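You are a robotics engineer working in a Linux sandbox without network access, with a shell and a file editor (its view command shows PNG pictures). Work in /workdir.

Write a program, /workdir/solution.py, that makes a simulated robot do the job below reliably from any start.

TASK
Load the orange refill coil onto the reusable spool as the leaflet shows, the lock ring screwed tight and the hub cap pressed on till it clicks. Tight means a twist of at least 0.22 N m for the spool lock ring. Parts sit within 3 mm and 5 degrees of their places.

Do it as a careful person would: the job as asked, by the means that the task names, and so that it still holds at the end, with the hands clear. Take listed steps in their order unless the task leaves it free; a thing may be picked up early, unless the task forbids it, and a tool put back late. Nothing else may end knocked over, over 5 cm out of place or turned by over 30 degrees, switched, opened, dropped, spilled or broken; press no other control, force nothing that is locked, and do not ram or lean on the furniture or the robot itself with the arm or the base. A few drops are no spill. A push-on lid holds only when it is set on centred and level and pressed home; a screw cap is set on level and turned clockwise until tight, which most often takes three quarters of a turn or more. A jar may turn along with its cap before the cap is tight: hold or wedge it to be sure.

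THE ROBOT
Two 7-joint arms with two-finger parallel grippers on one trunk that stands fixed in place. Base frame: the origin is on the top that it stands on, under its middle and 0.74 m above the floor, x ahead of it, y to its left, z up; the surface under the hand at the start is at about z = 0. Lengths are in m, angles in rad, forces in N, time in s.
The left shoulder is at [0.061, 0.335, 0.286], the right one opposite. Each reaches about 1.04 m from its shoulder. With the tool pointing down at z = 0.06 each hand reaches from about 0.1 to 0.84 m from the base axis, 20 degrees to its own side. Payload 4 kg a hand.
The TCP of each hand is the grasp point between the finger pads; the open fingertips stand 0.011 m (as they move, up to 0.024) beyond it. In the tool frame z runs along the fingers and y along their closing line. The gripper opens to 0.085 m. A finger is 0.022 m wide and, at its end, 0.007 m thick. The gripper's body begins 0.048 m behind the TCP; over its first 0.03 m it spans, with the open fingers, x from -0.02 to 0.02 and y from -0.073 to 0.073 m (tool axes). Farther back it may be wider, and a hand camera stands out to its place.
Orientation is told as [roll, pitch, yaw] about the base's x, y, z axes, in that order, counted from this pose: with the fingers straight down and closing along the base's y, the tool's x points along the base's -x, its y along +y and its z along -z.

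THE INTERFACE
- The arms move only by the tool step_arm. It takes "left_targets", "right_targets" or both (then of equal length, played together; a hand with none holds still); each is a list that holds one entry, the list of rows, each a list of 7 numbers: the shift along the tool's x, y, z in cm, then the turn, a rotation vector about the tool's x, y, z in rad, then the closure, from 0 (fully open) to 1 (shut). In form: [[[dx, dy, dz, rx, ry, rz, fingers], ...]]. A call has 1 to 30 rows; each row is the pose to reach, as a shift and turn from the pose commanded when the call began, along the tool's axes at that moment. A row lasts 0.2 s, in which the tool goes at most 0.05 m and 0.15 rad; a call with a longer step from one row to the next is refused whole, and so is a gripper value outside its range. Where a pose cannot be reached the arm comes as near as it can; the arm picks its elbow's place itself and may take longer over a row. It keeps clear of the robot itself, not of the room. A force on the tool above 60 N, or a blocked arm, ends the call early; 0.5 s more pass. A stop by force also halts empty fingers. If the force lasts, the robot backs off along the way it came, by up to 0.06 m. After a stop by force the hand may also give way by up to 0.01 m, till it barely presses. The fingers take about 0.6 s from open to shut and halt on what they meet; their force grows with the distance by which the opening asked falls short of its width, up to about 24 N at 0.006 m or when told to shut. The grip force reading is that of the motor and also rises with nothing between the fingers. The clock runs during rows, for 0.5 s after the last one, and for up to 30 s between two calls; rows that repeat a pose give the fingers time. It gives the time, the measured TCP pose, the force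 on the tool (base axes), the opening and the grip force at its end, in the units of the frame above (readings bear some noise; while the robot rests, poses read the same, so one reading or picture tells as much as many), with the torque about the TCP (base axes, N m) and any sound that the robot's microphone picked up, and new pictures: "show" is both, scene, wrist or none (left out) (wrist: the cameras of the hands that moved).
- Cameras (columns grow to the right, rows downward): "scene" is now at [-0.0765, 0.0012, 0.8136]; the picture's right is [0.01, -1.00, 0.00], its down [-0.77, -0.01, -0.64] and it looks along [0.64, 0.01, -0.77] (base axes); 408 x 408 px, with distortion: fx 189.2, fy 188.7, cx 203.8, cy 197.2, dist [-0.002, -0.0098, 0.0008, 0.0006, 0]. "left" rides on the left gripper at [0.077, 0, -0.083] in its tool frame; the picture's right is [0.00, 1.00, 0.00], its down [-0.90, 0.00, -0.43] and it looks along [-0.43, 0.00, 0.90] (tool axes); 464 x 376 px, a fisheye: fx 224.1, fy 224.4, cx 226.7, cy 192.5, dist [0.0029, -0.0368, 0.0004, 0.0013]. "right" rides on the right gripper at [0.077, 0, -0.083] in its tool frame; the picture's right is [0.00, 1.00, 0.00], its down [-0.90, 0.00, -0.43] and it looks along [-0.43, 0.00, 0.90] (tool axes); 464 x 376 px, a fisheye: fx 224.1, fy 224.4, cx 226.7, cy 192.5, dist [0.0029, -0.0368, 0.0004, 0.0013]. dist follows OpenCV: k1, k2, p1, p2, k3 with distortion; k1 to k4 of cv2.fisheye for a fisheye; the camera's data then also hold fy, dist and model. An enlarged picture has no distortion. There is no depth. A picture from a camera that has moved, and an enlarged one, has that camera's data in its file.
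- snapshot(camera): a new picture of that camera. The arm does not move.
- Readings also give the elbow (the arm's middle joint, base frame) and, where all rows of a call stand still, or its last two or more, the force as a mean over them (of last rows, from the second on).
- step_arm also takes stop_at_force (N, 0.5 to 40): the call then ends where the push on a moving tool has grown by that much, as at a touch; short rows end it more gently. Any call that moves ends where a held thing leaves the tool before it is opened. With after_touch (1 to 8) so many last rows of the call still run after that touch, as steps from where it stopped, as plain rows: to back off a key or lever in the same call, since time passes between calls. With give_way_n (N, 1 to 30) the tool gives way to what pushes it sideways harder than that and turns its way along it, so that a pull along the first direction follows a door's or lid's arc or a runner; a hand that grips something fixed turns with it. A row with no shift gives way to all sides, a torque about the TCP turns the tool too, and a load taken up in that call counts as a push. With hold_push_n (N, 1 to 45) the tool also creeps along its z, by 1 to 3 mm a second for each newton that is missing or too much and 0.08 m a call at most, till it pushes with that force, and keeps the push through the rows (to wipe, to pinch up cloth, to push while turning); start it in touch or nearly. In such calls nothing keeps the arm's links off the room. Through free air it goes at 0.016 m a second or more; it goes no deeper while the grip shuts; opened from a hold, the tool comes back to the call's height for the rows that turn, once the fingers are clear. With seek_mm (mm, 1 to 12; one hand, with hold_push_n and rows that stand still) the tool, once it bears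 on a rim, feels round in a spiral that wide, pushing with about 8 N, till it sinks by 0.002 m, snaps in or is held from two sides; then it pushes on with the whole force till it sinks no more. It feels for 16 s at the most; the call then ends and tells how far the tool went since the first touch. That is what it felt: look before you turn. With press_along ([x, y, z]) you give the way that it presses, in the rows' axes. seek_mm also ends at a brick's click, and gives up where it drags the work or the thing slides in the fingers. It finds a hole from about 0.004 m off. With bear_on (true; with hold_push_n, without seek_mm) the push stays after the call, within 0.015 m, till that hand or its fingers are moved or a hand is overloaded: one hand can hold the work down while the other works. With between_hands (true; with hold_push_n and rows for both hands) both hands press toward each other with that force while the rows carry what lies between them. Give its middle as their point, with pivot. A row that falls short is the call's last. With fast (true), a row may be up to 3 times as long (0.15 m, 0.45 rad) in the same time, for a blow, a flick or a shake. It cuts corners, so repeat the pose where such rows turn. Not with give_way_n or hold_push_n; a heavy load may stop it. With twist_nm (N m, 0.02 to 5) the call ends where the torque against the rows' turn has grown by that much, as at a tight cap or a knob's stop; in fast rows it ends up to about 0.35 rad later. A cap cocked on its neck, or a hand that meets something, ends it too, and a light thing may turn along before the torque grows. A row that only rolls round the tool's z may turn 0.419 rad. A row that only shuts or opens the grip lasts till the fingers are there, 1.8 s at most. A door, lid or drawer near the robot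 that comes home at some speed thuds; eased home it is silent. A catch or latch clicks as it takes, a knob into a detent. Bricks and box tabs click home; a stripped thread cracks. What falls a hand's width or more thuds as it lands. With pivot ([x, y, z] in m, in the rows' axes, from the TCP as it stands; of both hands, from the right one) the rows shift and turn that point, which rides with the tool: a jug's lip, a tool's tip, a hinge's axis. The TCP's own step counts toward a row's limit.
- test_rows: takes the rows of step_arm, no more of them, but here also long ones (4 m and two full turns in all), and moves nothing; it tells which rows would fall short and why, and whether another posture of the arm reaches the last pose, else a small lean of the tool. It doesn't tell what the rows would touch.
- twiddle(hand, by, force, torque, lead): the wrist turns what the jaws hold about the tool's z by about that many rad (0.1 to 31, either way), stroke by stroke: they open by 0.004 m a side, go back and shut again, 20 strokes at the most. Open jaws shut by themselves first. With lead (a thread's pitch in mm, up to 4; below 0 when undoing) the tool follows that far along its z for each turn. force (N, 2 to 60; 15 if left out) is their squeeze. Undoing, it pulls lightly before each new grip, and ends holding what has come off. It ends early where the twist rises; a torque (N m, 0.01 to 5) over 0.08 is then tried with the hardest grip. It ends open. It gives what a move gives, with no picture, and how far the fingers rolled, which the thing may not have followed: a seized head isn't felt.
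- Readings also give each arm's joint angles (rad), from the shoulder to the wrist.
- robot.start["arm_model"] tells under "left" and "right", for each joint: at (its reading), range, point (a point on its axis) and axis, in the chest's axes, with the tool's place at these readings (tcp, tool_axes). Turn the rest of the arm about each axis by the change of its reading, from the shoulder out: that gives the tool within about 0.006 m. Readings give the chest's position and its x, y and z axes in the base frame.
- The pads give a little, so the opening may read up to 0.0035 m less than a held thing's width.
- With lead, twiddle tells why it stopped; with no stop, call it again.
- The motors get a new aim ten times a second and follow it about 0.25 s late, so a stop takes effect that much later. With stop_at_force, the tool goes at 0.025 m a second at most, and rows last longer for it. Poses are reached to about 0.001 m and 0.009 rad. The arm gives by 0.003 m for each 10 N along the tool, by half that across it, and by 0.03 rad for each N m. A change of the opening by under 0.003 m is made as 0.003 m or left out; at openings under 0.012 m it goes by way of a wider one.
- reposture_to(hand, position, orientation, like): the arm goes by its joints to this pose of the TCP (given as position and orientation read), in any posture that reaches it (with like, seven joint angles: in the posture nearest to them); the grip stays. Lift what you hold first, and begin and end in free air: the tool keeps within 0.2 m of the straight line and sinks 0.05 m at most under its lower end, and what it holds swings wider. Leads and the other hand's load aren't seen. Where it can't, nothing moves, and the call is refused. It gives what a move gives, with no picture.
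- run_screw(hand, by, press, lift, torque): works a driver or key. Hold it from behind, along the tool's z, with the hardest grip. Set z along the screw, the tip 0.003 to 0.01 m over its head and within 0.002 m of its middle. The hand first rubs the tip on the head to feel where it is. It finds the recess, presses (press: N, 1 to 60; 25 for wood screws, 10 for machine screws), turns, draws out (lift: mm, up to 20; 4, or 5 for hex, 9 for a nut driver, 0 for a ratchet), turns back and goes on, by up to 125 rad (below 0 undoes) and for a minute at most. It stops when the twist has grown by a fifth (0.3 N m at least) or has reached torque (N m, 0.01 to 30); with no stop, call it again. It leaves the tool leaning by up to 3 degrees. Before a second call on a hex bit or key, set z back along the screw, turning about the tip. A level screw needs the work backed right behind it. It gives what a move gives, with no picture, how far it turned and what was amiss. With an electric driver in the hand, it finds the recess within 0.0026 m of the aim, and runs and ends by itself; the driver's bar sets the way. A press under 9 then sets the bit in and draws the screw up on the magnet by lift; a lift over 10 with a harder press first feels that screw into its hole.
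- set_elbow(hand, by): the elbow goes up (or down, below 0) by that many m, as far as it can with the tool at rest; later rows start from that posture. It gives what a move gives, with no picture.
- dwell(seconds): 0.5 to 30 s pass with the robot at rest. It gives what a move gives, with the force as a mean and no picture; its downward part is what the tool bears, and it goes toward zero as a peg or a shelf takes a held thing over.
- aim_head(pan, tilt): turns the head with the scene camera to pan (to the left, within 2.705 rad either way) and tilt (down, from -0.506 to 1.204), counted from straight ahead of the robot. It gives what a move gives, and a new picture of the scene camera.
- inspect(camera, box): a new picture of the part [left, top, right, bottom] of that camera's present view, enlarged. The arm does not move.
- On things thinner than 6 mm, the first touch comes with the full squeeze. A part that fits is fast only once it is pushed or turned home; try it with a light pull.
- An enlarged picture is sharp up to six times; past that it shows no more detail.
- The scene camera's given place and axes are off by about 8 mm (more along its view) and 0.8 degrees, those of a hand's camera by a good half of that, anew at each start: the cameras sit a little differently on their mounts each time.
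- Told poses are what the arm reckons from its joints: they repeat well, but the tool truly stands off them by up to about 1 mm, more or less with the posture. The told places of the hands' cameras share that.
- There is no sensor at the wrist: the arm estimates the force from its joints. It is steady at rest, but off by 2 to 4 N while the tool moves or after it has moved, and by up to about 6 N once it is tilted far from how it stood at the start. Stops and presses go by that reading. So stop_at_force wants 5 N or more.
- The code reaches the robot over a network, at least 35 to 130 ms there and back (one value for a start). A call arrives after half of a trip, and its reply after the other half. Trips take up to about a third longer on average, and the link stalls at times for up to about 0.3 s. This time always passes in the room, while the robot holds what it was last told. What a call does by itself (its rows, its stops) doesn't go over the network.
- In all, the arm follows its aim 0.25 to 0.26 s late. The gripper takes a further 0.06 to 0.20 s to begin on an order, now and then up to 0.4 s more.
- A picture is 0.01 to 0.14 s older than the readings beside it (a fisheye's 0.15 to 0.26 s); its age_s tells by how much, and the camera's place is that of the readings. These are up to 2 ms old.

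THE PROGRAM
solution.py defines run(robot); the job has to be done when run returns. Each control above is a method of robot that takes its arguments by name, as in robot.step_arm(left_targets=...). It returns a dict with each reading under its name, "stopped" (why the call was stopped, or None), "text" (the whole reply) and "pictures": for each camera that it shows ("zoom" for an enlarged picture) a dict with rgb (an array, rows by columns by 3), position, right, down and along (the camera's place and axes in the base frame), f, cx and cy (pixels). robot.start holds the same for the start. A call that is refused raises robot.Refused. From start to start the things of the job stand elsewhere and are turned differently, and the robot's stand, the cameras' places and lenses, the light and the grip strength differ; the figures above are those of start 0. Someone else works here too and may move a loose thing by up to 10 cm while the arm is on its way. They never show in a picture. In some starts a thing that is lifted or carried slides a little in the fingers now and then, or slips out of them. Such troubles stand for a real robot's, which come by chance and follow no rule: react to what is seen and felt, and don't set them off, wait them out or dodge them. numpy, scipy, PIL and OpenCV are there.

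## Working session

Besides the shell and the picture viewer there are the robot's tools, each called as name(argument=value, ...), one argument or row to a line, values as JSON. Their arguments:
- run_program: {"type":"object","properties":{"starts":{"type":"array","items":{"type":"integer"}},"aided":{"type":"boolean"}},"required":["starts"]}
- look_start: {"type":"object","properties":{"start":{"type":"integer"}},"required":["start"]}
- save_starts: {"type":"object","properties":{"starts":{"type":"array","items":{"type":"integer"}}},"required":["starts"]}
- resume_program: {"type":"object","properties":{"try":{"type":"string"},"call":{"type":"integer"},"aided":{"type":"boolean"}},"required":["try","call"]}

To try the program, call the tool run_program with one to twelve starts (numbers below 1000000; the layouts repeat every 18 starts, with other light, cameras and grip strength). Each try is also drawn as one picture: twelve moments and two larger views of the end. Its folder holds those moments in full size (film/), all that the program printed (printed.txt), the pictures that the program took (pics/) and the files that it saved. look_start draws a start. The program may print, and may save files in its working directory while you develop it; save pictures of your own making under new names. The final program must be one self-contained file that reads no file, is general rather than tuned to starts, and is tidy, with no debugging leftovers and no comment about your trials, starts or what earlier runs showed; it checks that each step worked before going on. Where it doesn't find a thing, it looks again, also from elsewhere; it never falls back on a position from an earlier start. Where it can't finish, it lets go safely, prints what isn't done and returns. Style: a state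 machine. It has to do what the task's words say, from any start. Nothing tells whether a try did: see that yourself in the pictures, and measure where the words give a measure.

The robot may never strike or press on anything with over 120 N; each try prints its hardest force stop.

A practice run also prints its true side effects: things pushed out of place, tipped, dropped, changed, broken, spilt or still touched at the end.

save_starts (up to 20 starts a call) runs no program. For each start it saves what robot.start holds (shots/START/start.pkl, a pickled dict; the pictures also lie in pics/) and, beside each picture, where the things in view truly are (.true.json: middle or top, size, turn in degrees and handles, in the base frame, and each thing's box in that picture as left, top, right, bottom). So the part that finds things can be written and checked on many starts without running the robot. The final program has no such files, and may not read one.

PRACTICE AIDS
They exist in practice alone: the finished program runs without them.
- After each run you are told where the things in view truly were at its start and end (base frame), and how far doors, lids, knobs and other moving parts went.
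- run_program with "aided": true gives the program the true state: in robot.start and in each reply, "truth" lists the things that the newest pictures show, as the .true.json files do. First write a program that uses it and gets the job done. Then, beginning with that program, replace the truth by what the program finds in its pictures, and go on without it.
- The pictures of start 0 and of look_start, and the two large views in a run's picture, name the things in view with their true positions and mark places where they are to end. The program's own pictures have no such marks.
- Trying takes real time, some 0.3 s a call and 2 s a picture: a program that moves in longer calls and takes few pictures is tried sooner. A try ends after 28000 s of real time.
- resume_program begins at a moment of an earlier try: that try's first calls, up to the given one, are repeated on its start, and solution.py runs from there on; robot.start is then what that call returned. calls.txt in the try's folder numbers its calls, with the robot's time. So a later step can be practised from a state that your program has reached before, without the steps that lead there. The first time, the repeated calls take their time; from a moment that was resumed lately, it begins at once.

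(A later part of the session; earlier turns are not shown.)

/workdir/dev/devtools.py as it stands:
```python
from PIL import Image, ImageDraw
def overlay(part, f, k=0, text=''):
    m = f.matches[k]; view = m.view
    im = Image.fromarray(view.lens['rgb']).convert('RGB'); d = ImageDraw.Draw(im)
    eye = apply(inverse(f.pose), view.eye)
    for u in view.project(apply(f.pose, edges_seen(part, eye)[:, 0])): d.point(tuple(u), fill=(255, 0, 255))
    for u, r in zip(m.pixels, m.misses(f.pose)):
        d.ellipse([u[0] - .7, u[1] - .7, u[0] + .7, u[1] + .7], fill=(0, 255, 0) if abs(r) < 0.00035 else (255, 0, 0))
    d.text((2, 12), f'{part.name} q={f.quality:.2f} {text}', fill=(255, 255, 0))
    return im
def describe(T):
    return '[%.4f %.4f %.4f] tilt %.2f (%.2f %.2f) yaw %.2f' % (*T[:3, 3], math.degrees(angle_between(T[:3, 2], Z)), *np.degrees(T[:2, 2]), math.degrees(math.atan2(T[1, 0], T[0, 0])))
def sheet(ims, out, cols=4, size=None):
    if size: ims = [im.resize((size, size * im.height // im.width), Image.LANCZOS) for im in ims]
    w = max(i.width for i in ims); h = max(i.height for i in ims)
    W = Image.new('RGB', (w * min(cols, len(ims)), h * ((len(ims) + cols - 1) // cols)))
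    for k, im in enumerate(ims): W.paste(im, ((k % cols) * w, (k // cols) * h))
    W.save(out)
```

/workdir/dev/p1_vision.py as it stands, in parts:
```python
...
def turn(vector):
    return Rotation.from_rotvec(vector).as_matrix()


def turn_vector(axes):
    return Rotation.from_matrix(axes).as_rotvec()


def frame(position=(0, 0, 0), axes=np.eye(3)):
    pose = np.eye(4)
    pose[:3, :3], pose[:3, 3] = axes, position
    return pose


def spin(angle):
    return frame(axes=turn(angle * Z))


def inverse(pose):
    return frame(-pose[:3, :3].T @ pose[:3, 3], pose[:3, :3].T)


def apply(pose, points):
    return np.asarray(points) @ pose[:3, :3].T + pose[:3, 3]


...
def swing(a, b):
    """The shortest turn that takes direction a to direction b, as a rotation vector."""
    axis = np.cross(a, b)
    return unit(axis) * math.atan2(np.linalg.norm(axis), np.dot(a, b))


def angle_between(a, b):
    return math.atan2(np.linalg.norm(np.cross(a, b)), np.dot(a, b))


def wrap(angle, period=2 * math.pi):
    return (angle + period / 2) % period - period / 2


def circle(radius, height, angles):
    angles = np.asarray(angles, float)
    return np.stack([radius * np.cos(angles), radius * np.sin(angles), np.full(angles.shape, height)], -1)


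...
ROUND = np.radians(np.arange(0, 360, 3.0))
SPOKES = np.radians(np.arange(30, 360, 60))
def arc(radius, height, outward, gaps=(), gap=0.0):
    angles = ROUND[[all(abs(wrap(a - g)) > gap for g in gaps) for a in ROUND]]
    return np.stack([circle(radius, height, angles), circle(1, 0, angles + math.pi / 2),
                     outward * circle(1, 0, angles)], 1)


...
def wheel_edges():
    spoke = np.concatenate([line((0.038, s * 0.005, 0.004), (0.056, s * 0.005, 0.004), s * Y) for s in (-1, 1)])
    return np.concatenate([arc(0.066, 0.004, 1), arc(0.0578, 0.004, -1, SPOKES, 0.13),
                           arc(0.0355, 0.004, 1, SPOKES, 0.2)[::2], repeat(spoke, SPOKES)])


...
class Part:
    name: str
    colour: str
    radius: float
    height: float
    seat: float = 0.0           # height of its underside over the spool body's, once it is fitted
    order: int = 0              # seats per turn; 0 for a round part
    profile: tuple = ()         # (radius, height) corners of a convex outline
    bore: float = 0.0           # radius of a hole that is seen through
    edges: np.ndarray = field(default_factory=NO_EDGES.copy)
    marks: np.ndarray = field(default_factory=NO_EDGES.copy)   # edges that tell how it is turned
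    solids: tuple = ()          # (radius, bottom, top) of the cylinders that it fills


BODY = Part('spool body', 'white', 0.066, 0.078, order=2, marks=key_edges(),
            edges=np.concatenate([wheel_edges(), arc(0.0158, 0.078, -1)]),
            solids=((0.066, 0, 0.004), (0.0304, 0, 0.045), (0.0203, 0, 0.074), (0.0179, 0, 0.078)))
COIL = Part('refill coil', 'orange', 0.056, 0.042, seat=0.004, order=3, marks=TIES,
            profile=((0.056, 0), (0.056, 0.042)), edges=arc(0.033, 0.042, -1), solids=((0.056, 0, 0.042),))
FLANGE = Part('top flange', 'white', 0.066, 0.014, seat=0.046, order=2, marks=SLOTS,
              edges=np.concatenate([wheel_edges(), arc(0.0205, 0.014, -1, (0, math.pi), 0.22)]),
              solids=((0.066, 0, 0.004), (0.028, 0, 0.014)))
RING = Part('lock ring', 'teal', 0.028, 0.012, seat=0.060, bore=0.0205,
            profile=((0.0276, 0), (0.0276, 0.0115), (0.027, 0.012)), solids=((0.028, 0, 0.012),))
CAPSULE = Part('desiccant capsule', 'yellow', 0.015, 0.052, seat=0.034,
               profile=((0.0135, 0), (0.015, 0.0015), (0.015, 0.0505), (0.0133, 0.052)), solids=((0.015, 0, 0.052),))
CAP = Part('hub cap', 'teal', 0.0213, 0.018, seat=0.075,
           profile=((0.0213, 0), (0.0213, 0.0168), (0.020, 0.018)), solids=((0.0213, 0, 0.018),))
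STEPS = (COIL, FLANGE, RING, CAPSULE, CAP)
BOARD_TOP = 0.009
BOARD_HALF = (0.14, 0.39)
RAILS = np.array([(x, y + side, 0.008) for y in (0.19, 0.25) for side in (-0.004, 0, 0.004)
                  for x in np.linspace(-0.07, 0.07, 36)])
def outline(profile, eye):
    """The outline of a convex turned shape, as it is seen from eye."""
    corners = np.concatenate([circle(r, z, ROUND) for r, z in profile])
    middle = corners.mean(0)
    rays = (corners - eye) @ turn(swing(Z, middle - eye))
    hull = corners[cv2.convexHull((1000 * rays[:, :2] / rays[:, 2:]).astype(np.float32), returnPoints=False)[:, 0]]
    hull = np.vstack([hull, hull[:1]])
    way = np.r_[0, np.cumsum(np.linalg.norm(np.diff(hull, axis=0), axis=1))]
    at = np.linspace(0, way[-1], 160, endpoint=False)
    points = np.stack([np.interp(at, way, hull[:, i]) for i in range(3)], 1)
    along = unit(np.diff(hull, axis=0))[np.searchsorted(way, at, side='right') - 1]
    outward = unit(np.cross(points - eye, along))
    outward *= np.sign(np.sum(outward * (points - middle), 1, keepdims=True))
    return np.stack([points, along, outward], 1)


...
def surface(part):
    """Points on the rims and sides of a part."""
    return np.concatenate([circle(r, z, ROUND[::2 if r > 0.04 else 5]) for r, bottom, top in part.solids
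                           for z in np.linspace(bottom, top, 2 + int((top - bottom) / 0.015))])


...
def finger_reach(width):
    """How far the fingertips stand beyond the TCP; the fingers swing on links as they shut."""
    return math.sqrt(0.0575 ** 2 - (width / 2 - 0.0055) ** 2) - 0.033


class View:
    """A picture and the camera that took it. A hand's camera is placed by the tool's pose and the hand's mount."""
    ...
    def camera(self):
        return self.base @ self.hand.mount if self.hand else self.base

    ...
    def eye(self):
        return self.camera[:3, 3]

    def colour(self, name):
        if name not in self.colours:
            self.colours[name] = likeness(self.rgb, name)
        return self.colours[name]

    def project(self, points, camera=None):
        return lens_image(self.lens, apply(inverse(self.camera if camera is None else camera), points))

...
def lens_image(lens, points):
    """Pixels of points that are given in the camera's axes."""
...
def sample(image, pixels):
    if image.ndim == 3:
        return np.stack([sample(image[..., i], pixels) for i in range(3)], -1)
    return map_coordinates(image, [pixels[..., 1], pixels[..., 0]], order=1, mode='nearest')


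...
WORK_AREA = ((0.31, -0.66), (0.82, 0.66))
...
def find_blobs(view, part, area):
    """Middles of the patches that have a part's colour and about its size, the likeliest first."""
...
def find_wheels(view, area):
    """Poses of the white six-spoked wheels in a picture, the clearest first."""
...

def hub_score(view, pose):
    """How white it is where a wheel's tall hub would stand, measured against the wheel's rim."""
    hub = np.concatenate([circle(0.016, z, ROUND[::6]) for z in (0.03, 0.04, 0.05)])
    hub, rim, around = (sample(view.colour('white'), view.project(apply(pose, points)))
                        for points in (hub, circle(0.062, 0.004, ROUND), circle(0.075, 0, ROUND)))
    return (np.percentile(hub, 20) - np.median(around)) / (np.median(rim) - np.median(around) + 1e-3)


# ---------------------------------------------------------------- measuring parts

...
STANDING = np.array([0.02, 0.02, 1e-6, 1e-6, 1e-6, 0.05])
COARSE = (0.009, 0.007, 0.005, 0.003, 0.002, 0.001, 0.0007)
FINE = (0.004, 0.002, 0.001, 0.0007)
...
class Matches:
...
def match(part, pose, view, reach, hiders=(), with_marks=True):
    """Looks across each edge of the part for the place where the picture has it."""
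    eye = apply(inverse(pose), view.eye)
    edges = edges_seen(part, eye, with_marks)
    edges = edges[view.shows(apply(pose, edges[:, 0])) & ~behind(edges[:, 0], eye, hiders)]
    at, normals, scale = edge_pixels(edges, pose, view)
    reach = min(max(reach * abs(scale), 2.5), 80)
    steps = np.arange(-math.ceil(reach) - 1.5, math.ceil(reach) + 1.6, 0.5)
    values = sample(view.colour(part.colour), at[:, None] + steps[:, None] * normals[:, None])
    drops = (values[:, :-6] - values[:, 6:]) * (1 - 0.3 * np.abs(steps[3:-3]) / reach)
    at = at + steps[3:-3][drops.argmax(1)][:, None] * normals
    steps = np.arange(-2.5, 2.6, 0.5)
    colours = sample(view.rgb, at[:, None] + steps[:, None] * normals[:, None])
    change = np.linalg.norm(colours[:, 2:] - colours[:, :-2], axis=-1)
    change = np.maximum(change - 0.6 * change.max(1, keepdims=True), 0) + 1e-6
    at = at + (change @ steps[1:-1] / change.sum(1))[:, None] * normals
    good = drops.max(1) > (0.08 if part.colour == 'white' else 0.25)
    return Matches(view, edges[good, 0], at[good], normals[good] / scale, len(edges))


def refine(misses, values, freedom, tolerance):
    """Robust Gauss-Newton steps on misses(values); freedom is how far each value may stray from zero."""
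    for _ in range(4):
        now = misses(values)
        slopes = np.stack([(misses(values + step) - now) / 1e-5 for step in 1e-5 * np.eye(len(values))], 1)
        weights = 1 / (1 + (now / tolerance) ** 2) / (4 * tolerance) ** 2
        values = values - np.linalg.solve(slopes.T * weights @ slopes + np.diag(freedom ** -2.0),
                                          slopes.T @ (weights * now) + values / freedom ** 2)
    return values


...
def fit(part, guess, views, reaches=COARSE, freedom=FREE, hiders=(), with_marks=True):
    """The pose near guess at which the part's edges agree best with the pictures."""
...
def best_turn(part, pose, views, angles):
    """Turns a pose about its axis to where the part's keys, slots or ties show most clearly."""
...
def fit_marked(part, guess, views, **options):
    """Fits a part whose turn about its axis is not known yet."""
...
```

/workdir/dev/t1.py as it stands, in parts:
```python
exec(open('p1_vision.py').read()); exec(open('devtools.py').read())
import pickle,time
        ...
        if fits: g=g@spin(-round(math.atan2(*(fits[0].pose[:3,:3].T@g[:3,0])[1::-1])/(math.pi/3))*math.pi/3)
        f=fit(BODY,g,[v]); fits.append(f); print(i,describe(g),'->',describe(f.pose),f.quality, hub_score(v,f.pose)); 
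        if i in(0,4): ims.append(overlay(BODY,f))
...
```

View /workdir/pics/m.png

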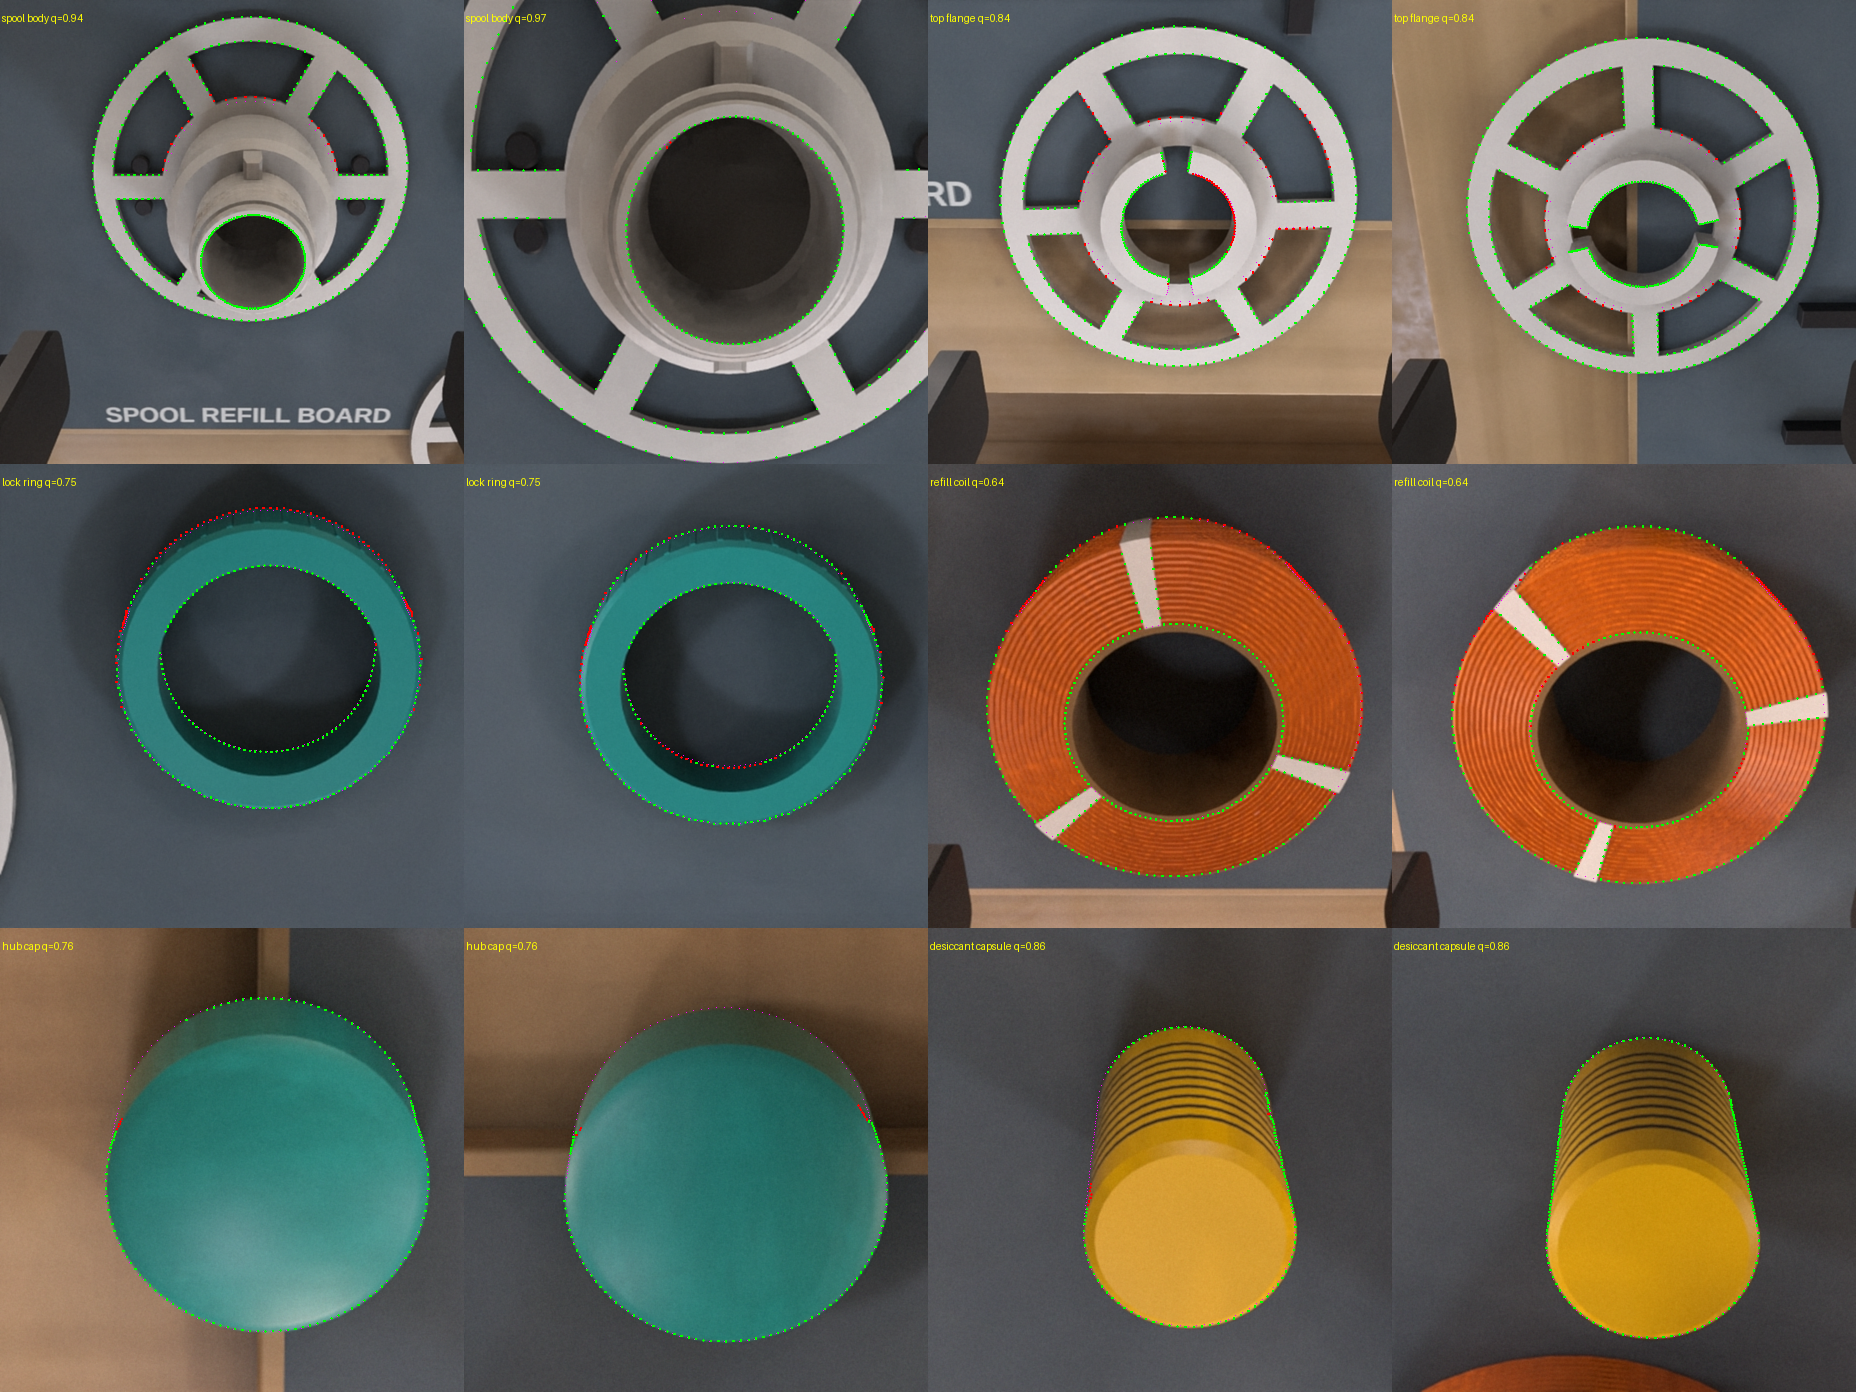

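```bash
cd /workdir/dev; python3 - <<'EOF'
s=open('p1_vision.py').read()
s=s.replace("arc(0.0355, 0.004, 1","arc(0.036, 0.004, 1")
s=s.replace("""    hull = corners[cv2.convexHull((1000 * rays[:, :2] / rays[:, 2:]).astype(np.float32), returnPoints=False)[:, 0]]
    hull = np.vstack([hull, hull[:1]])
    way = np.r_[0, np.cumsum(np.linalg.norm(np.diff(hull, axis=0), axis=1))]
""","""    flat = (1000 * rays[:, :2] / rays[:, 2:]).astype(np.float32)
    order = cv2.convexHull(flat, returnPoints=False)[:, 0]
    order = np.r_[order, order[0]]
    hull = corners[order]
    way = np.r_[0, np.cumsum(np.linalg.norm(np.diff(flat[order], axis=0), axis=1))]
""")
i=s.index("def hub_score"); j=s.index("# ---------------------------------------------------------------- measuring parts")
s=s[:i]+s[j:]
i=s.index("    reach = min(max(reach * abs(scale)"); j=s.index("def refine")
s=s[:i]+'''    span = math.ceil(min(max(reach * abs(scale), 2.5), 80))
    steps = np.arange(-span - 1.5, span + 1.6, 0.5)
    across = at[:, None] + steps[:, None] * normals[:, None]
    values = sample(view.colour(part.colour), across)
    drops = values[:, :-6] - values[:, 6:]
    if part.colour != 'white' and reach < 0.0025:
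        # Walls seen at a grazing angle mirror their surroundings, so near the fit any edge counts.
        colours = sample(view.rgb, across)
        change = np.linalg.norm(colours[:, :-6] - colours[:, 6:], axis=-1) / (colours[:, 3:-3].mean(-1) + 30)
        drops = drops + 2.5 * np.minimum(change, 0.2)
    drops *= 1 - 0.3 * np.abs(steps[3:-3]) / span
    at = at + steps[3:-3][drops.argmax(1)][:, None] * normals
    steps = np.arange(-2.5, 2.6, 0.5)
    colours = sample(view.rgb, at[:, None] + steps[:, None] * normals[:, None])
    change = np.linalg.norm(colours[:, 2:] - colours[:, :-2], axis=-1)
    change = np.maximum(change - 0.6 * change.max(1, keepdims=True), 0) + 1e-6
    at = at + (change @ steps[1:-1] / change.sum(1))[:, None] * normals
    good = drops.max(1) > (0.08 if part.colour == 'white' else 0.22)
    return Matches(view, edges[good, 0], at[good], normals[good] / scale, len(edges))


'''+s[j:]
s=s.replace("profile=((0.0276, 0), (0.0276, 0.0115), (0.027, 0.012))","profile=((0.0278, 0), (0.0278, 0.0113), (0.027, 0.012))")
s=s.replace("""    solids: tuple = ()          # (radius, bottom, top) of the cylinders that it fills
""","""    solids: tuple = ()          # (radius, bottom, top) of the cylinders that it fills
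    grip_width: float = 0.0     # between the pads
    grip_depth: float = 0.0     # of the fingertips, below its top
    grip_offset: float = 0.0    # of the grip from its axis
""")
s=s.replace("solids=((0.056, 0, 0.042),))","solids=((0.056, 0, 0.042),),\n            grip_width=0.027, grip_depth=0.013, grip_offset=0.0425)")
s=s.replace("solids=((0.066, 0, 0.004), (0.028, 0, 0.014)))","solids=((0.066, 0, 0.004), (0.028, 0, 0.014)), grip_width=0.056, grip_depth=0.0085)")
s=s.replace("solids=((0.028, 0, 0.012),))","solids=((0.028, 0, 0.012),),\n            grip_width=0.056, grip_depth=0.010)")
s=s.replace("solids=((0.015, 0, 0.052),))","solids=((0.015, 0, 0.052),),\n               grip_width=0.030, grip_depth=0.014)")
s=s.replace("solids=((0.0213, 0, 0.018),))","solids=((0.0213, 0, 0.018),),\n           grip_width=0.0426, grip_depth=0.013)")
open('p1_vision.py','w').write(s)
EOF
sed -i 's/, hub_score(v,f.pose))/)/' t1.py; python3 t1.py | tail -20 | cut -c1-200
cat > p2_arm.py <<'EOF'


# ---------------------------------------------------------------- the arms

FULL_OPENING = 0.085
POINTING_DOWN = np.diag([-1.0, 1.0, -1.0])
WRIST_MIDDLE = 2.5      # yaw of the left hand with its last joint mid-range; the right one is its mirror image
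WRIST_SPAN = 2.4        # how far either way from there the hand is asked to turn
TRAVEL_HEIGHT = 0.16


class Setback(Exception):
    """A step did not go as it should."""


class Link:
    """Calls the robot and keeps its latest readings and the sounds that it heard."""

    def __init__(self, robot):
        self.robot = robot
        self.readings = robot.start
        self.heard = ''

    def call(self, control, **arguments):
        reply = getattr(self.robot, control)(**arguments)
        if 'left_position' in reply:
            self.readings = reply
        self.heard += ' '.join(line for line in reply['text'].lower().splitlines() if 'sound' in line or 'heard' in line)
        return reply

    def enlarge(self, camera, lens, pixels):
        """An enlarged picture of the square round some pixels."""
        height, width = lens['rgb'].shape[:2]
        half = np.clip(np.ptp(pixels, axis=0).max() / 2, 20, height / 2 - 1)
        middle = np.clip((pixels.min(0) + pixels.max(0)) / 2, half, (width - half, height - half))
        box = [int(v) for v in np.r_[middle - half, middle + half]]
        return self.call('inspect', camera=camera, box=box)['pictures']['zoom']


class Hand:
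    """One arm with its gripper and camera."""

    def __init__(self, link, name):
        self.link, self.name = link, name
        self.side = 1 if name == 'left' else -1
        self.lens = link.readings['pictures'][name]
        self.mount = inverse(self.pose) @ View(self.lens).camera
        self.aim = self.pose
        self.opening = FULL_OPENING
        self.home = self.pose, self.read('joint angles')

    def read(self, what):
        return self.link.readings[f'{self.name}_{what}']

    @property
    def pose(self):
        return frame(self.read('position'), Rotation.from_euler('xyz', self.read('orientation')).as_matrix() @ POINTING_DOWN)

    @property
    def width(self):
        return self.read('grip_width')

    @property
    def force(self):
        return np.array(self.read('force'))

    def upright(self, position, twist=0.0):
        """A pose with the fingers straight down; twist is counted from the middle of the wrist's range."""
        return frame(position, turn((self.side * WRIST_MIDDLE + twist) * Z) @ POINTING_DOWN)

    def twist_and_lean(self, pose):
        lean = swing(-Z, pose[:3, 2])
        level = turn(-lean) @ pose[:3, :3] @ POINTING_DOWN
        return wrap(math.atan2(level[1, 0], level[0, 0]) - self.side * WRIST_MIDDLE), lean

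    def twist(self, pose):
        return self.twist_and_lean(pose)[0]

    def path(self, start, goal, step):
        """Poses on the straight way to goal; the wrist turns through the middle of its range, never past its ends."""
        (twist0, lean0), (twist1, lean1) = self.twist_and_lean(start), self.twist_and_lean(goal)
        shift = goal[:3, 3] - start[:3, 3]
        turning = abs(twist1 - twist0) + np.linalg.norm(lean1 - lean0)
        count = max(1, math.ceil(np.linalg.norm(shift) / step), math.ceil(turning / 0.14))
        return [frame(start[:3, 3] + s * shift, turn(lean0 + s * (lean1 - lean0))
                      @ self.upright((0, 0, 0), twist0 + s * (twist1 - twist0))[:3, :3])
                for s in np.arange(1, count + 1) / count]

    def play(self, poses, **options):
        """Sends the hand through poses. Tells whether it got to the last one without a stop."""
        closure = float(np.clip(1 - self.opening / FULL_OPENING, 0, 1))
        for first in range(0, len(poses), 21):
            stretch = poses[first:first + 21]
            steps = [inverse(self.aim) @ pose for pose in stretch]
            rows = [[*map(float, 100 * step[:3, 3]), *map(float, turn_vector(step[:3, :3])), closure] for step in steps]
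            reply = self.link.call('step_arm', **{f'{self.name}_targets': [rows]}, **options)
            if reply['stopped'] or f'{self.name} hand out of reach' in reply['text']:
                self.aim = self.pose
                return False
            self.aim = self.pose if 'hold_push_n' in options else stretch[-1]
        return True

    def glide(self, *goals, step=0.035, **options):
        poses = [self.aim]
        for goal in goals:
            poses += self.path(poses[-1], goal, step)
        return self.play(poses[1:] + poses[-1:], **options)

    def go(self, *goals, step=0.035, within=0.0015):
        """Moves through free air to the last goal, and corrects what it misses it by."""
        if not self.glide(*goals, step=step):
            raise Setback(f'the {self.name} hand did not get where it was sent')
        for _ in range(3):
            miss = inverse(goals[-1]) @ self.pose
            if np.linalg.norm(miss[:3, 3]) + 0.05 * np.linalg.norm(turn_vector(miss[:3, :3])) < within:
                break
            self.aim = self.pose
            self.glide(goals[-1])

    def travel(self, goal, height=TRAVEL_HEIGHT, step=0.035, within=0.0015):
        """Goes up, across and down to goal."""
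        def raised(pose):
            return frame(Z * max(0, height - pose[2, 3])) @ pose
        self.go(raised(self.aim), raised(goal), goal, step=step, within=within)

    def back_off(self, distance, step=0.015):
        self.glide(self.aim @ frame(-distance * Z), step=step)

    def set_opening(self, opening):
        self.opening = min(opening, FULL_OPENING)
        self.play([self.aim] * 2)

    def park(self):
        self.travel(self.upright((0.42, self.side * 0.44, 0.30), np.clip(self.twist(self.aim), -1.5, 1.5)), height=0.2)

    def wide_view(self):
        return View(self.link.call('snapshot', camera=self.name)['pictures'][self.name], self)

    def close_view(self, points):
        """An enlarged picture that takes in the given points."""
        pixels = lens_image(self.lens, apply(inverse(self.pose @ self.mount), points))
        return View(self.link.enlarge(self.name, self.lens, pixels), self)


def hand_points(opening):
    """Points on the outside of the fingers, the gripper's body and the camera, in the tool's frame."""
    tip = finger_reach(opening)
    finger = [(0, 0), (0.008, 0), (0.014, 0.010), (0.020, 0.022), (0.027, 0.036), (0.033, 0.048)]
    points = [(x, side * (opening / 2 + out), tip - back) for x in (-0.011, 0, 0.011) for side in (-1, 1) for out, back in finger]
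    points += [(x, y, -0.048) for x in (-0.02, 0.02) for y in np.linspace(-0.073, 0.073, 9)]
    points += [(x, y, -0.068) for x in (0.055, 0.08, 0.105) for y in (-0.025, 0, 0.025)]
    return np.array(points)
EOF
```

```text
top flange [0.6433 0.1820 0.0110] tilt 0.00 (0.00 0.00) yaw 0.00 -> [0.6443 0.1821 0.0090] tilt 0.10 (-0.10 -0.01) yaw 1.92 0.88 0.09
top flange [0.6443 0.1822 0.0110] tilt 0.00 (0.00 0.00) yaw 0.00 -> [0.6441 0.1825 0.0088] tilt 0.04 (0.04 0.00) yaw 1.93 0.9 0.09
top flange [0.6458 0.1837 0.0110] tilt 0.00 (0.00 0.00) yaw 0.00 -> [0.6439 0.1824 0.0087] tilt 0.12 (0.06 0.10) yaw 1.96 0.84 0.08
   joint [0.6441 0.1823 0.0091] tilt 0.14 (-0.08 0.11) yaw 1.93 0.8364648573416841 [np.float64(-0.076), np.float64(-0.1), np.float64(-0.118)]
lock ring [0.4898 0.1484 0.0090] tilt 0.00 (0.00 0.00) yaw 0.00 -> [0.4868 0.1471 0.0100] tilt 0.01 (-0.01 0.01) yaw -0.23 0.99 0.06
lock ring [0.4894 0.1501 0.0090] tilt 0.00 (0.00 0.00) yaw 0.00 -> [0.4871 0.1471 0.0100] tilt 0.11 (-0.10 0.03) yaw -0.24 0.99 0.05
lock ring [0.4886 0.1499 0.0090] tilt 0.00 (0.00 0.00) yaw 0.00 -> [0.4873 0.1471 0.0105] tilt 0.18 (-0.18 0.04) yaw -0.02 1.0 0.06
   joint [0.4871 0.1471 0.0095] tilt 0.34 (-0.34 0.04) yaw 2.02 0.94 [np.float64(0.046), np.float64(-0.001), np.float64(-0.019)]
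refill coil [0.5582 -0.1596 0.0090] tilt 0.00 (0.00 0.00) yaw 0.00 -> [0.5482 -0.1613 0.0094] tilt 0.70 (0.70 0.03) yaw 70.64 0.93 0.11
refill coil [0.5506 -0.1518 0.0090] tilt 0.00 (0.00 0.00) yaw 0.00 -> [0.5488 -0.1617 0.0092] tilt 0.42 (-0.12 0.40) yaw 70.55 0.88 0.1
refill coil [0.5436 -0.1594 0.0090] tilt 0.00 (0.00 0.00) yaw 0.00 -> [0.5497 -0.1616 0.0090] tilt 0.60 (-0.59 0.14) yaw 70.75 0.85 0.1
   joint [0.5488 -0.1615 0.0088] tilt 0.27 (0.25 0.10) yaw 70.64 0.681910569105691 [np.float64(-0.058), np.float64(-0.094), np.float64(-0.134)]
hub cap [0.4788 -0.3558 0.0090] tilt 0.00 (0.00 0.00) yaw 0.00 -> [0.4772 -0.3584 0.0079] tilt 0.34 (-0.31 -0.14) yaw -0.16 0.97 0.05
hub cap [0.4795 -0.3544 0.0090] tilt 0.00 (0.00 0.00) yaw 0.00 -> [0.4768 -0.3586 0.0085] tilt 0.25 (0.03 0.24) yaw 0.07 0.98 0.05
hub cap [0.4793 -0.3555 0.0090] tilt 0.00 (0.00 0.00) yaw 0.00 -> [0.4768 -0.3588 0.0081] tilt 0.34 (0.31 0.12) yaw -0.13 0.98 0.05
   joint [0.4770 -0.3586 0.0085] tilt 0.52 (-0.52 -0.00) yaw -1.29 0.9708333333333333 [np.float64(0.052), np.float64(-0.025), np.float64(0.049)]
desiccant capsule [0.5401 -0.2652 0.0090] tilt 0.00 (0.00 0.00) yaw 0.00 -> [0.5343 -0.2672 0.0086] tilt 0.37 (0.37 -0.07) yaw -0.47 0.96 0.05
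desiccant capsule [0.5365 -0.2597 0.0090] tilt 0.00 (0.00 0.00) yaw 0.00 -> [0.5340 -0.2674 0.0089] tilt 0.11 (0.08 -0.07) yaw 0.01 1.0 0.05
desiccant capsule [0.5317 -0.2652 0.0090] tilt 0.00 (0.00 0.00) yaw 0.00 -> [0.5340 -0.2675 0.0085] tilt 0.23 (-0.22 -0.04) yaw -0.17 0.99 0.05
   joint [0.5341 -0.2674 0.0090] tilt 0.09 (0.03 -0.08) yaw 0.74 0.9854166666666667 [np.float64(-0.009), np.float64(0.007), np.float64(0.021)]
```

```bash
cd /workdir/dev; cat > p3_task.py <<'EOF'


# ---------------------------------------------------------------- the job

def around(point, reach):
    return (point[0] - reach, point[1] - reach), (point[0] + reach, point[1] + reach)


def tilt(pose, other=np.eye(4)):
    return angle_between(pose[:3, 2], other[:3, 2])


class Refill:
    """The job as a state machine: each state is a method that returns the next one."""

    def __init__(self, robot):
        self.link = Link(robot)
        self.left, self.right = Hand(self.link, 'left'), Hand(self.link, 'right')
        self.hand = self.right
        self.scene_lens = None
        self.scene_error = np.zeros(3)
        self.spool = self.board = None
        self.todo = list(STEPS)
        self.places = {}
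        self.grip = self.seat = None

    @property
    def part(self):
        return self.todo[0]

    def run(self):
        state = self.find_spool
        while state:
            state = state()

    def overview(self):
        for hand in (self.left, self.right):
            hand.park()
        if self.scene_lens is None:
            self.scene_lens = self.link.call('aim_head', pan=0.0, tilt=0.85)['pictures']['scene']
        (x0, y0), (x1, y1) = WORK_AREA
        views = []
        for ys in ((y0, 0.12), (-0.12, y1)):
            pixels = View(self.scene_lens).project(np.array([(x, y, 0) for x in (x0, x1) for y in ys]))
            view = View(self.link.enlarge('scene', self.scene_lens, pixels))
            view.base = frame(-self.scene_error) @ view.base
            views.append(view)
        return views

    def find_spool(self):
        views = self.overview()
        wheels = sorted((w for view in views for w in find_wheels(view, WORK_AREA)), key=lambda w: abs(w[1, 3]))
        rough = wheels[0][:3, 3]
        for hand in (self.left, self.right):
            self.spool = self.calibrate(hand, rough if self.spool is None else self.spool[:3, 3])
            hand.park()
        self.scene_error = (rough - self.spool[:3, 3]) * (1, 1, 0)
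        self.board = self.spool
        return self.find_part

    def calibrate(self, hand, middle):
        fits = []
        for twist, aside, height in ((-1.6, 0, 0.15), (0, 0, 0.15), (1.6, 0, 0.15), (0.8, 0.06, 0.14)):
            hand.travel(hand.upright((*middle[:2], height), hand.side * twist) @ frame(-aside * X), height=0.14)
            view = hand.close_view(middle + circle(0.075 if fits else 0.095, 0.02, ROUND))
            guess = find_wheels(view, around(middle, 0.04))[0]
            if fits:
                guess = max((guess @ spin(a) for a in SPOKES - SPOKES[0]), key=lambda g: g[:3, 0] @ fits[0].pose[:3, 0])
            fits.append(fit(BODY, guess, [view]))
            middle = fits[-1].pose[:3, 3]
        heading = fits[0].pose[:3, 0]
        body, miss = calibrate(hand, fits, frame((*middle[:2], BOARD_TOP)) @ spin(math.atan2(heading[1], heading[0])))
        body = best_turn(BODY, body, [item.matches[0].view for item in fits], np.radians([-60, 0, 60]))
        log('calibrated', hand.name, describe(body), miss, hand.mount[:3, 3])
        return body

    def candidates(self, views, part, area):
        if part is FLANGE:
            found = [w for view in views for w in find_wheels(view, area)]
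        else:
            found = [frame(m - Z * part.height / 2) for view in views for m in find_blobs(view, part, area)]
        return [pose for pose in found if np.linalg.norm(pose[:2, 3] - self.spool[:2, 3]) > 0.085]

    def find_part(self):
        views = self.overview()
        for part in self.todo:
            found = self.candidates(views, part, WORK_AREA)
            log('overview', part.name, [f[:2, 3].round(3) for f in found])
            if found:
                self.places[part] = found[0]
        part, rough = self.part, self.places[self.part][:3, 3]
        hand = self.hand = self.left if rough[1] > self.spool[1, 3] + 0.03 else self.right
        hand.travel(hand.upright((*rough[:2], TRAVEL_HEIGHT), hand.twist(hand.aim)))
        guess = self.candidates([hand.wide_view()], part, around(rough, 0.12))[0]
        view = hand.close_view(apply(guess, 1.3 * surface(part)))
        guesses = [guess]
        if part is CAPSULE:
            guesses += [guess @ spin(a) @ frame(Z * part.radius, turn(X * math.pi / 2)) @ frame(-Z * part.height / 2)
                        for a in np.radians(np.arange(0, 180, 30))]
        found = max((fit_marked(part, g, [view]) for g in guesses), key=lambda f: f.quality)
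        show('found', part, found)
        self.places[part] = found.pose
        return self.pick

    def obstacles(self):
        points = [apply(pose, surface(part)) for part, pose in self.places.items() if part is not self.part]
        return np.concatenate(points + [apply(self.spool, surface(BODY)), apply(self.board, RAILS)])

    def choose_grip(self):
        part, hand, pose = self.part, self.hand, self.places[self.part]
        obstacles = self.obstacles()
        obstacles = obstacles[np.linalg.norm(obstacles[:, :2] - pose[:2, 3], axis=1) < 0.2]
        outside = np.concatenate([hand_points(part.grip_width), hand_points(part.grip_width + 0.016)])
        options = []
        for side in (-1, 1) if part.grip_offset else (0,):
            for angle in np.radians(np.arange(0, 360, 5)):
                tool = spin(angle) @ frame((0, side * part.grip_offset, part.height - part.grip_depth
                                            + finger_reach(part.grip_width)), POINTING_DOWN)
                points = apply(pose @ tool, outside)
                room = 1.0
                if len(obstacles):
                    gaps = points[:, None] - obstacles
                    room = np.sqrt(np.min(gaps[..., 0] ** 2 + gaps[..., 1] ** 2 + np.maximum(gaps[..., 2], 0) ** 2))
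                on_board = np.all(np.abs(apply(inverse(self.board), points)[:, :2]) < np.add(BOARD_HALF, 0.002), 1)
                above = np.min(points[:, 2] - BOARD_TOP * on_board)
                cost = 400 * max(0, 0.006 - room) + 30 * max(0, 0.02 - room) + 800 * max(0, 0.0015 - above)
                twist = hand.twist(pose @ tool)
                cost += 0.03 * abs(twist - hand.twist(hand.aim)) + 20 * max(0, abs(twist) - WRIST_SPAN + 0.3)
                if part is FLANGE:
                    cost += 3 * max(0, abs(math.sin(angle)) - 0.7)
                seat = self.spool @ frame(part.seat * Z)
                if part.order:
                    seat = min((seat @ spin(2 * math.pi * k / part.order) for k in range(part.order)),
                               key=lambda s: abs(hand.twist(s @ tool)))
                    cost += 0.03 * abs(hand.twist(seat @ tool) - twist)
                else:
                    seat = seat @ spin((WRIST_SPAN if part is RING else twist) - hand.twist(seat @ tool))
                options.append((cost, tool, seat, room, above))
        cost, tool, self.seat, room, above = min(options, key=lambda option: option[0])
        log('grip', cost, room, above, hand.twist(pose @ tool), hand.twist(self.seat @ tool))
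        return tool

    def pick(self):
        part, hand = self.part, self.hand
        tool = self.choose_grip()
        hand.opening = min(part.grip_width + 0.016, FULL_OPENING)
        hand.travel(self.places[part] @ tool @ frame(-0.04 * Z), height=0.13)
        found = fit(part, self.places[part], [hand.close_view(apply(self.places[part], 1.15 * surface(part)))], FINE)
        show('again', part, found)
        hand.glide(found.pose @ tool, step=0.01, stop_at_force=10)
        hand.set_opening(0.0)
        self.grip = inverse(hand.pose) @ found.pose
        hand.back_off(0.02, step=0.007)
        return self.carry

    def measure_grip(self, reaches):
        part, hand = self.part, self.hand
        guess = hand.pose @ self.grip
        found = fit(part, guess, [hand.close_view(apply(guess, 1.15 * surface(part)))], reaches)
        show('held', part, found)
        log('   grip change', describe(inverse(guess) @ found.pose))
        self.grip = inverse(hand.pose) @ found.pose

    def over_seat(self, height):
        return frame(height * Z) @ self.seat @ inverse(self.grip)

    def carry(self):
        part, hand = self.part, self.hand
        self.measure_grip(COARSE)
        clear = (0.086 if part is CAP else BODY.height) + 0.008 - part.seat
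        goal = self.over_seat(clear)
        hand.travel(goal, height=goal[2, 3] + 0.005, step=0.025)
        self.measure_grip(FINE)
        hand.go(self.over_seat(clear), within=0.0005)
        return getattr(self, 'fit_' + part.name.split()[-1])

    def let_go(self):
        hand = self.hand
        hand.set_opening(hand.width + 0.012)
        hand.glide(frame(Z * (TRAVEL_HEIGHT - hand.aim[2, 3])) @ hand.aim, step=0.015)

    def fit_coil(self):
        hand = self.hand
        for h in (0.044, 0.038, 0.034, 0.030, 0.026, 0.022):
            if not hand.glide(self.over_seat(h), step=0.003, stop_at_force=12):
                break
        self.link.call('dwell', seconds=0.5)
        self.measure_grip(FINE)
        outward = -np.sign(self.grip[1, 3]) * Y
        hand.opening = hand.width + 0.005
        hand.play([hand.aim @ frame(0.0015 * outward)] * 3)
        hand.glide(frame(Z * (TRAVEL_HEIGHT - hand.aim[2, 3])) @ hand.aim, step=0.015)
        return self.check

    def fit_flange(self):
        for h in (0.02, 0.008, 0.002, -0.001):
            if not self.hand.glide(self.over_seat(h), step=0.004, stop_at_force=10):
                break
        self.let_go()
        return self.check

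    def fit_ring(self):
        hand = self.hand
        hand.glide(self.over_seat(0.0), step=0.002, stop_at_force=8)
        self.link.call('dwell', seconds=0.5)
        self.measure_grip(FINE)
        for k in range(8):
            goal = hand.aim @ spin(0.6)
            ok = hand.play(hand.path(hand.aim, goal, 0.01), twist_nm=0.4, hold_push_n=6)
            log('ring z', (hand.pose @ self.grip)[2, 3] - self.seat[2, 3])
            if not ok:
                break
        self.link.call('dwell', seconds=0.5)
        self.let_go()
        return self.check

    def fit_capsule(self):
        self.hand.glide(self.over_seat(0.0075), step=0.004, stop_at_force=10)
        self.let_go()
        return self.check

    def fit_cap(self):
        hand = self.hand
        hand.glide(self.over_seat(-0.001), step=0.002, stop_at_force=8)
        log('cap z', (hand.pose @ self.grip)[2, 3] - self.seat[2, 3])
        for force in (15, 25, 35, 45):
            hand.play([hand.aim] * 8, hold_push_n=force)
            log('cap z', (hand.pose @ self.grip)[2, 3] - self.seat[2, 3])
        self.let_go()
        return self.check

    def check(self):
        part, hand = self.part, self.hand
        hand.opening = FULL_OPENING
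        hand.go(hand.upright((*self.spool[:2, 3], 0.18), hand.twist(hand.aim)))
        view = hand.close_view(apply(self.spool, np.concatenate([circle(0.07, z, ROUND) for z in (0, 0.06)])))
        stack = [(r, b + p.seat, t + p.seat) for p in STEPS[:STEPS.index(part) + 1] for r, b, t in p.solids]
        body = fit(BODY, self.spool, [view], FINE, STANDING, hiders=stack)
        show('spool', BODY, body)
        found = fit(part, self.seat, [view], COARSE, hiders=[(r, b - part.seat, t - part.seat) for r, b, t in BODY.solids[2:]])
        show('seated', part, found)
        log('   off seat', describe(inverse(self.seat) @ found.pose))
        if body.good:
            self.spool = body.pose
        self.places[part] = self.spool @ frame(part.seat * Z)
        self.todo.pop(0)
        return self.find_part if self.todo else None


def run(robot):
    Refill(robot).run()
EOF
cat > hooks.py <<'EOF'

# ---- development hooks
import pickle, traceback
np.set_printoptions(precision=4, suppress=True, linewidth=200)
_SHOWN, _FITS, _LINK = [], [], []
def log(*a): print('#', *[round(float(x), 4) if isinstance(x, (float, np.floating)) else x for x in a])
def show(tag, part, f):
    log(tag, part.name, describe(f.pose), 'q %.2f' % f.quality, f'[{len(_SHOWN)}]')
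    _SHOWN.append(overlay(part, f, 0, f'{tag} {len(_SHOWN)}'))
    v = f.matches[0].view
    _FITS.append(dict(tag=tag, part=part.name, pose=f.pose, q=f.quality, pic=v.lens, base=v.base, mount=v.hand.mount if v.hand else None, width=getattr(v, 'width', None), hand=v.hand.name if v.hand else None))
_call = Link.call
_N = [0]
def _logged(self, control, **a):
    r = _call(self, control, **a); _N[0] += 1
    hs = [h for h in ('left', 'right') if h + '_targets' in a or a.get('hand') == h] or (['left', 'right'] if control == 'dwell' else [])
    for h in hs:
        extra = [l for l in r['text'].split('\n') if not l.startswith(('time_s', 'left_', 'right_', 'chest', 'head p', 'left joints', 'right joints'))]
        opts = {k: v for k, v in a.items() if not k.endswith('targets') and k != 'hand'}
        print(f'  {_N[0]} {control[:5]} {h[0]} t={r["time_s"]}', r[h + '_position'], r[h + '_orientation'], 'F', r[h + '_force'], 'T', r[h + '_wrist_torque'], 'w', r[h + '_grip_width'], 'q3 %.1f q7 %.1f ez %.2f' % (r[h + '_joint angles'][2], r[h + '_joint angles'][6], r[h + '_elbow'][2]), opts or '', extra or '')
    if r.get('truth') and control == 'inspect' and a['camera'] != 'scene' and _LINK and _LINK[0].todo:
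        for t in r['truth']:
            if _LINK[0].part.name in t['name'] and _LINK[0].spool is not None: print('    TRUE', t['name'], t['centre'], 'yaw', t['yaw'], 'tilt', t['tilt'], t['foot_top_z'])
    return r
Link.call = _logged
def run(robot):
    job = Refill(robot); _LINK.append(job)
    try:
        job.run()
    except Exception:
        traceback.print_exc(file=__import__('sys').stdout)
    if _SHOWN: sheet(_SHOWN, 'fits.png', 6, 310)
    pickle.dump(_FITS, open('fits.pkl', 'wb'))
    print('\n' * 3 + '.' * 2600)
EOF
cat > build.sh <<'EOF'
#!/bin/bash
cd /workdir/dev
if [ "$1" = clean ]; then cat p1_vision.py p2_arm.py p3_task.py > ../solution.py
else cat p1_vision.py p2_arm.py p3_task.py devtools.py hooks.py $1 > ../solution.py; fi
python3 -m py_compile ../solution.py && rm -rf ../__pycache__
EOF
chmod +x build.sh; sed -i "s/    print('\\\\n' \* 3 + '.' \* 2600)//" hooks.py; ./build.sh
```

```text
(no output)
```

run_program(
  starts=[0],
  aided=true,
)

```text
start 0: the program ran to its end; ended at 104 s after 69 calls; force stops 0; side effects: none; picture: runs/007_start0/film.png
truly, at the start (base frame, m): filament refill coil middle [0.537, -0.13, 0.03], turned -84.0 degrees; spool top flange middle [0.588, 0.199, 0.022], turned -180.0 degrees; desiccant capsule middle [0.551, -0.346, 0.035], turned -87.0 degrees; spool lock ring middle [0.566, 0.312, 0.015], turned 74.0 degrees; spool hub cap middle [0.495, -0.314, 0.018], turned -2.0 degrees; reusable spool body middle [0.51, 0.03, 0.048], turned 90.0 degrees; spool refill board middle [0.51, 0.03, 0.009], turned 90.0 degrees; spool refill leaflet middle [0.198, 0.054, 0.133], turned 87.0 degrees
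truly, at the end (base frame, m): filament refill coil middle [0.51, 0.03, 0.034], turned -30.0 degrees; spool top flange middle [0.552, 0.107, 0.046], turned -147.0 degrees; desiccant capsule middle [0.551, -0.346, 0.035], turned -87.0 degrees; spool lock ring middle [0.566, 0.312, 0.015], turned 74.0 degrees; spool hub cap middle [0.495, -0.314, 0.018], turned -2.0 degrees; reusable spool body middle [0.51, 0.03, 0.048], turned 90.0 degrees; spool refill board middle [0.51, 0.03, 0.009], turned 90.0 degrees; spool refill leaflet middle [0.198, 0.054, 0.133], turned 87.0 degrees
2, 0.204])]
# overview lock ring [array([ 0.507, -0.315]), array([0.567, 0.319])]
# overview desiccant capsule [array([ 0.561, -0.344])]
# overview hub cap [array([ 0.505, -0.313]), array([0.565, 0.318])]
  60 step_ l t=92.3 [0.5919, 0.2036, 0.1594] [-0.002, -0.002, -2.984] F [1.3, 0.9, 0.7] T [0.01, 0.25, -0.07] w 0.0851 q3 0.5 q7 -0.1 ez 0.60  
    TRUE spool top flange [0.588, 0.199, 0.022] yaw -180.0 tilt 5 [0.007, 0.037]
# found top flange [0.5886 0.1990 0.0150] tilt 5.31 (2.43 -4.71) yaw 89.87 q 0.82 [7]
# grip 0.078 0.0229 0.0098 -0.2315 1.3364
  63 step_ l t=96.0 [0.5911, 0.1938, 0.0798] [-0.023, -0.093, 2.273] F [0.9, -0.6, 1.6] T [0.12, 0.04, -0.23] w 0.0724 q3 0.2 q7 0.7 ez 0.57  
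    TRUE spool top flange [0.588, 0.199, 0.022] yaw -180.0 tilt 5 [0.007, 0.037]
# again top flange [0.5885 0.1985 0.0151] tilt 5.27 (2.37 -4.70) yaw 89.88 q 0.86 [8]
  65 step_ l t=98.5 [0.5892, 0.1961, 0.0398] [-0.023, -0.093, 2.274] F [1.2, -0.9, 3.6] T [0.28, 0.02, -0.19] w 0.0724 q3 0.2 q7 0.7 ez 0.55 {'stop_at_force': 10} 
  66 step_ l t=99.9 [0.5892, 0.1961, 0.0399] [-0.023, -0.093, 2.274] F [1.2, -0.8, 3.9] T [0.27, 0.05, -0.14] w 0.056 q3 0.2 q7 0.7 ez 0.55  
  67 step_ l t=101.3 [0.5906, 0.1944, 0.0597] [-0.023, -0.092, 2.272] F [-1.0, -0.5, -0.6] T [0.22, -0.22, -0.15] w 0.056 q3 0.2 q7 0.7 ez 0.56  
    TRUE spool top flange [0.589, 0.196, 0.042] yaw -180.0 tilt 5 [0.026, 0.057]
# held top flange [0.5893 0.1966 0.0349] tilt 5.13 (2.89 -4.23) yaw 89.74 q 0.73 [9]
#    grip change [-0.0002 0.0006 0.0001] tilt 0.72 (0.44 -0.57) yaw -0.04
  69 step_ l t=104.0 [0.5442, 0.099, 0.1245] [-0.044, -0.023, -3.097] F [1.7, -0.8, 0.3] T [0.4, 0.26, -0.1] w 0.0 q3 0.4 q7 -0.3 ez 0.59  ['stopped in row 11 (left hand): the held thing left the tool; the commanded pose is now the measured one']
Traceback (most recent call last):
  File "solution.py", line 956, in run
    job.run()
    ~~~~~~~^^
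  File "solution.py", line 692, in run
    state = state()
  File "solution.py", line 830, in carry
    hand.travel(goal, height=goal[2, 3] + 0.005, step=0.025)
    ~~~~~~~~~~~^^^^^^^^^^^^^^^^^^^^^^^^^^^^^^^^^^^^^^^^^^^^^
  File "solution.py", line 630, in travel
    self.go(raised(self.aim), raised(goal), goal, step=step, within=within)
    ~~~~~~~^^^^^^^^^^^^^^^^^^^^^^^^^^^^^^^^^^^^^^^^^^^^^^^^^^^^^^^^^^^^^^^^
  File "solution.py", line 618, in go
    raise Setback(f'the {self.name} hand did not get where it was sent')
<run_path>.Setback: the left hand did not get where it was sent
```

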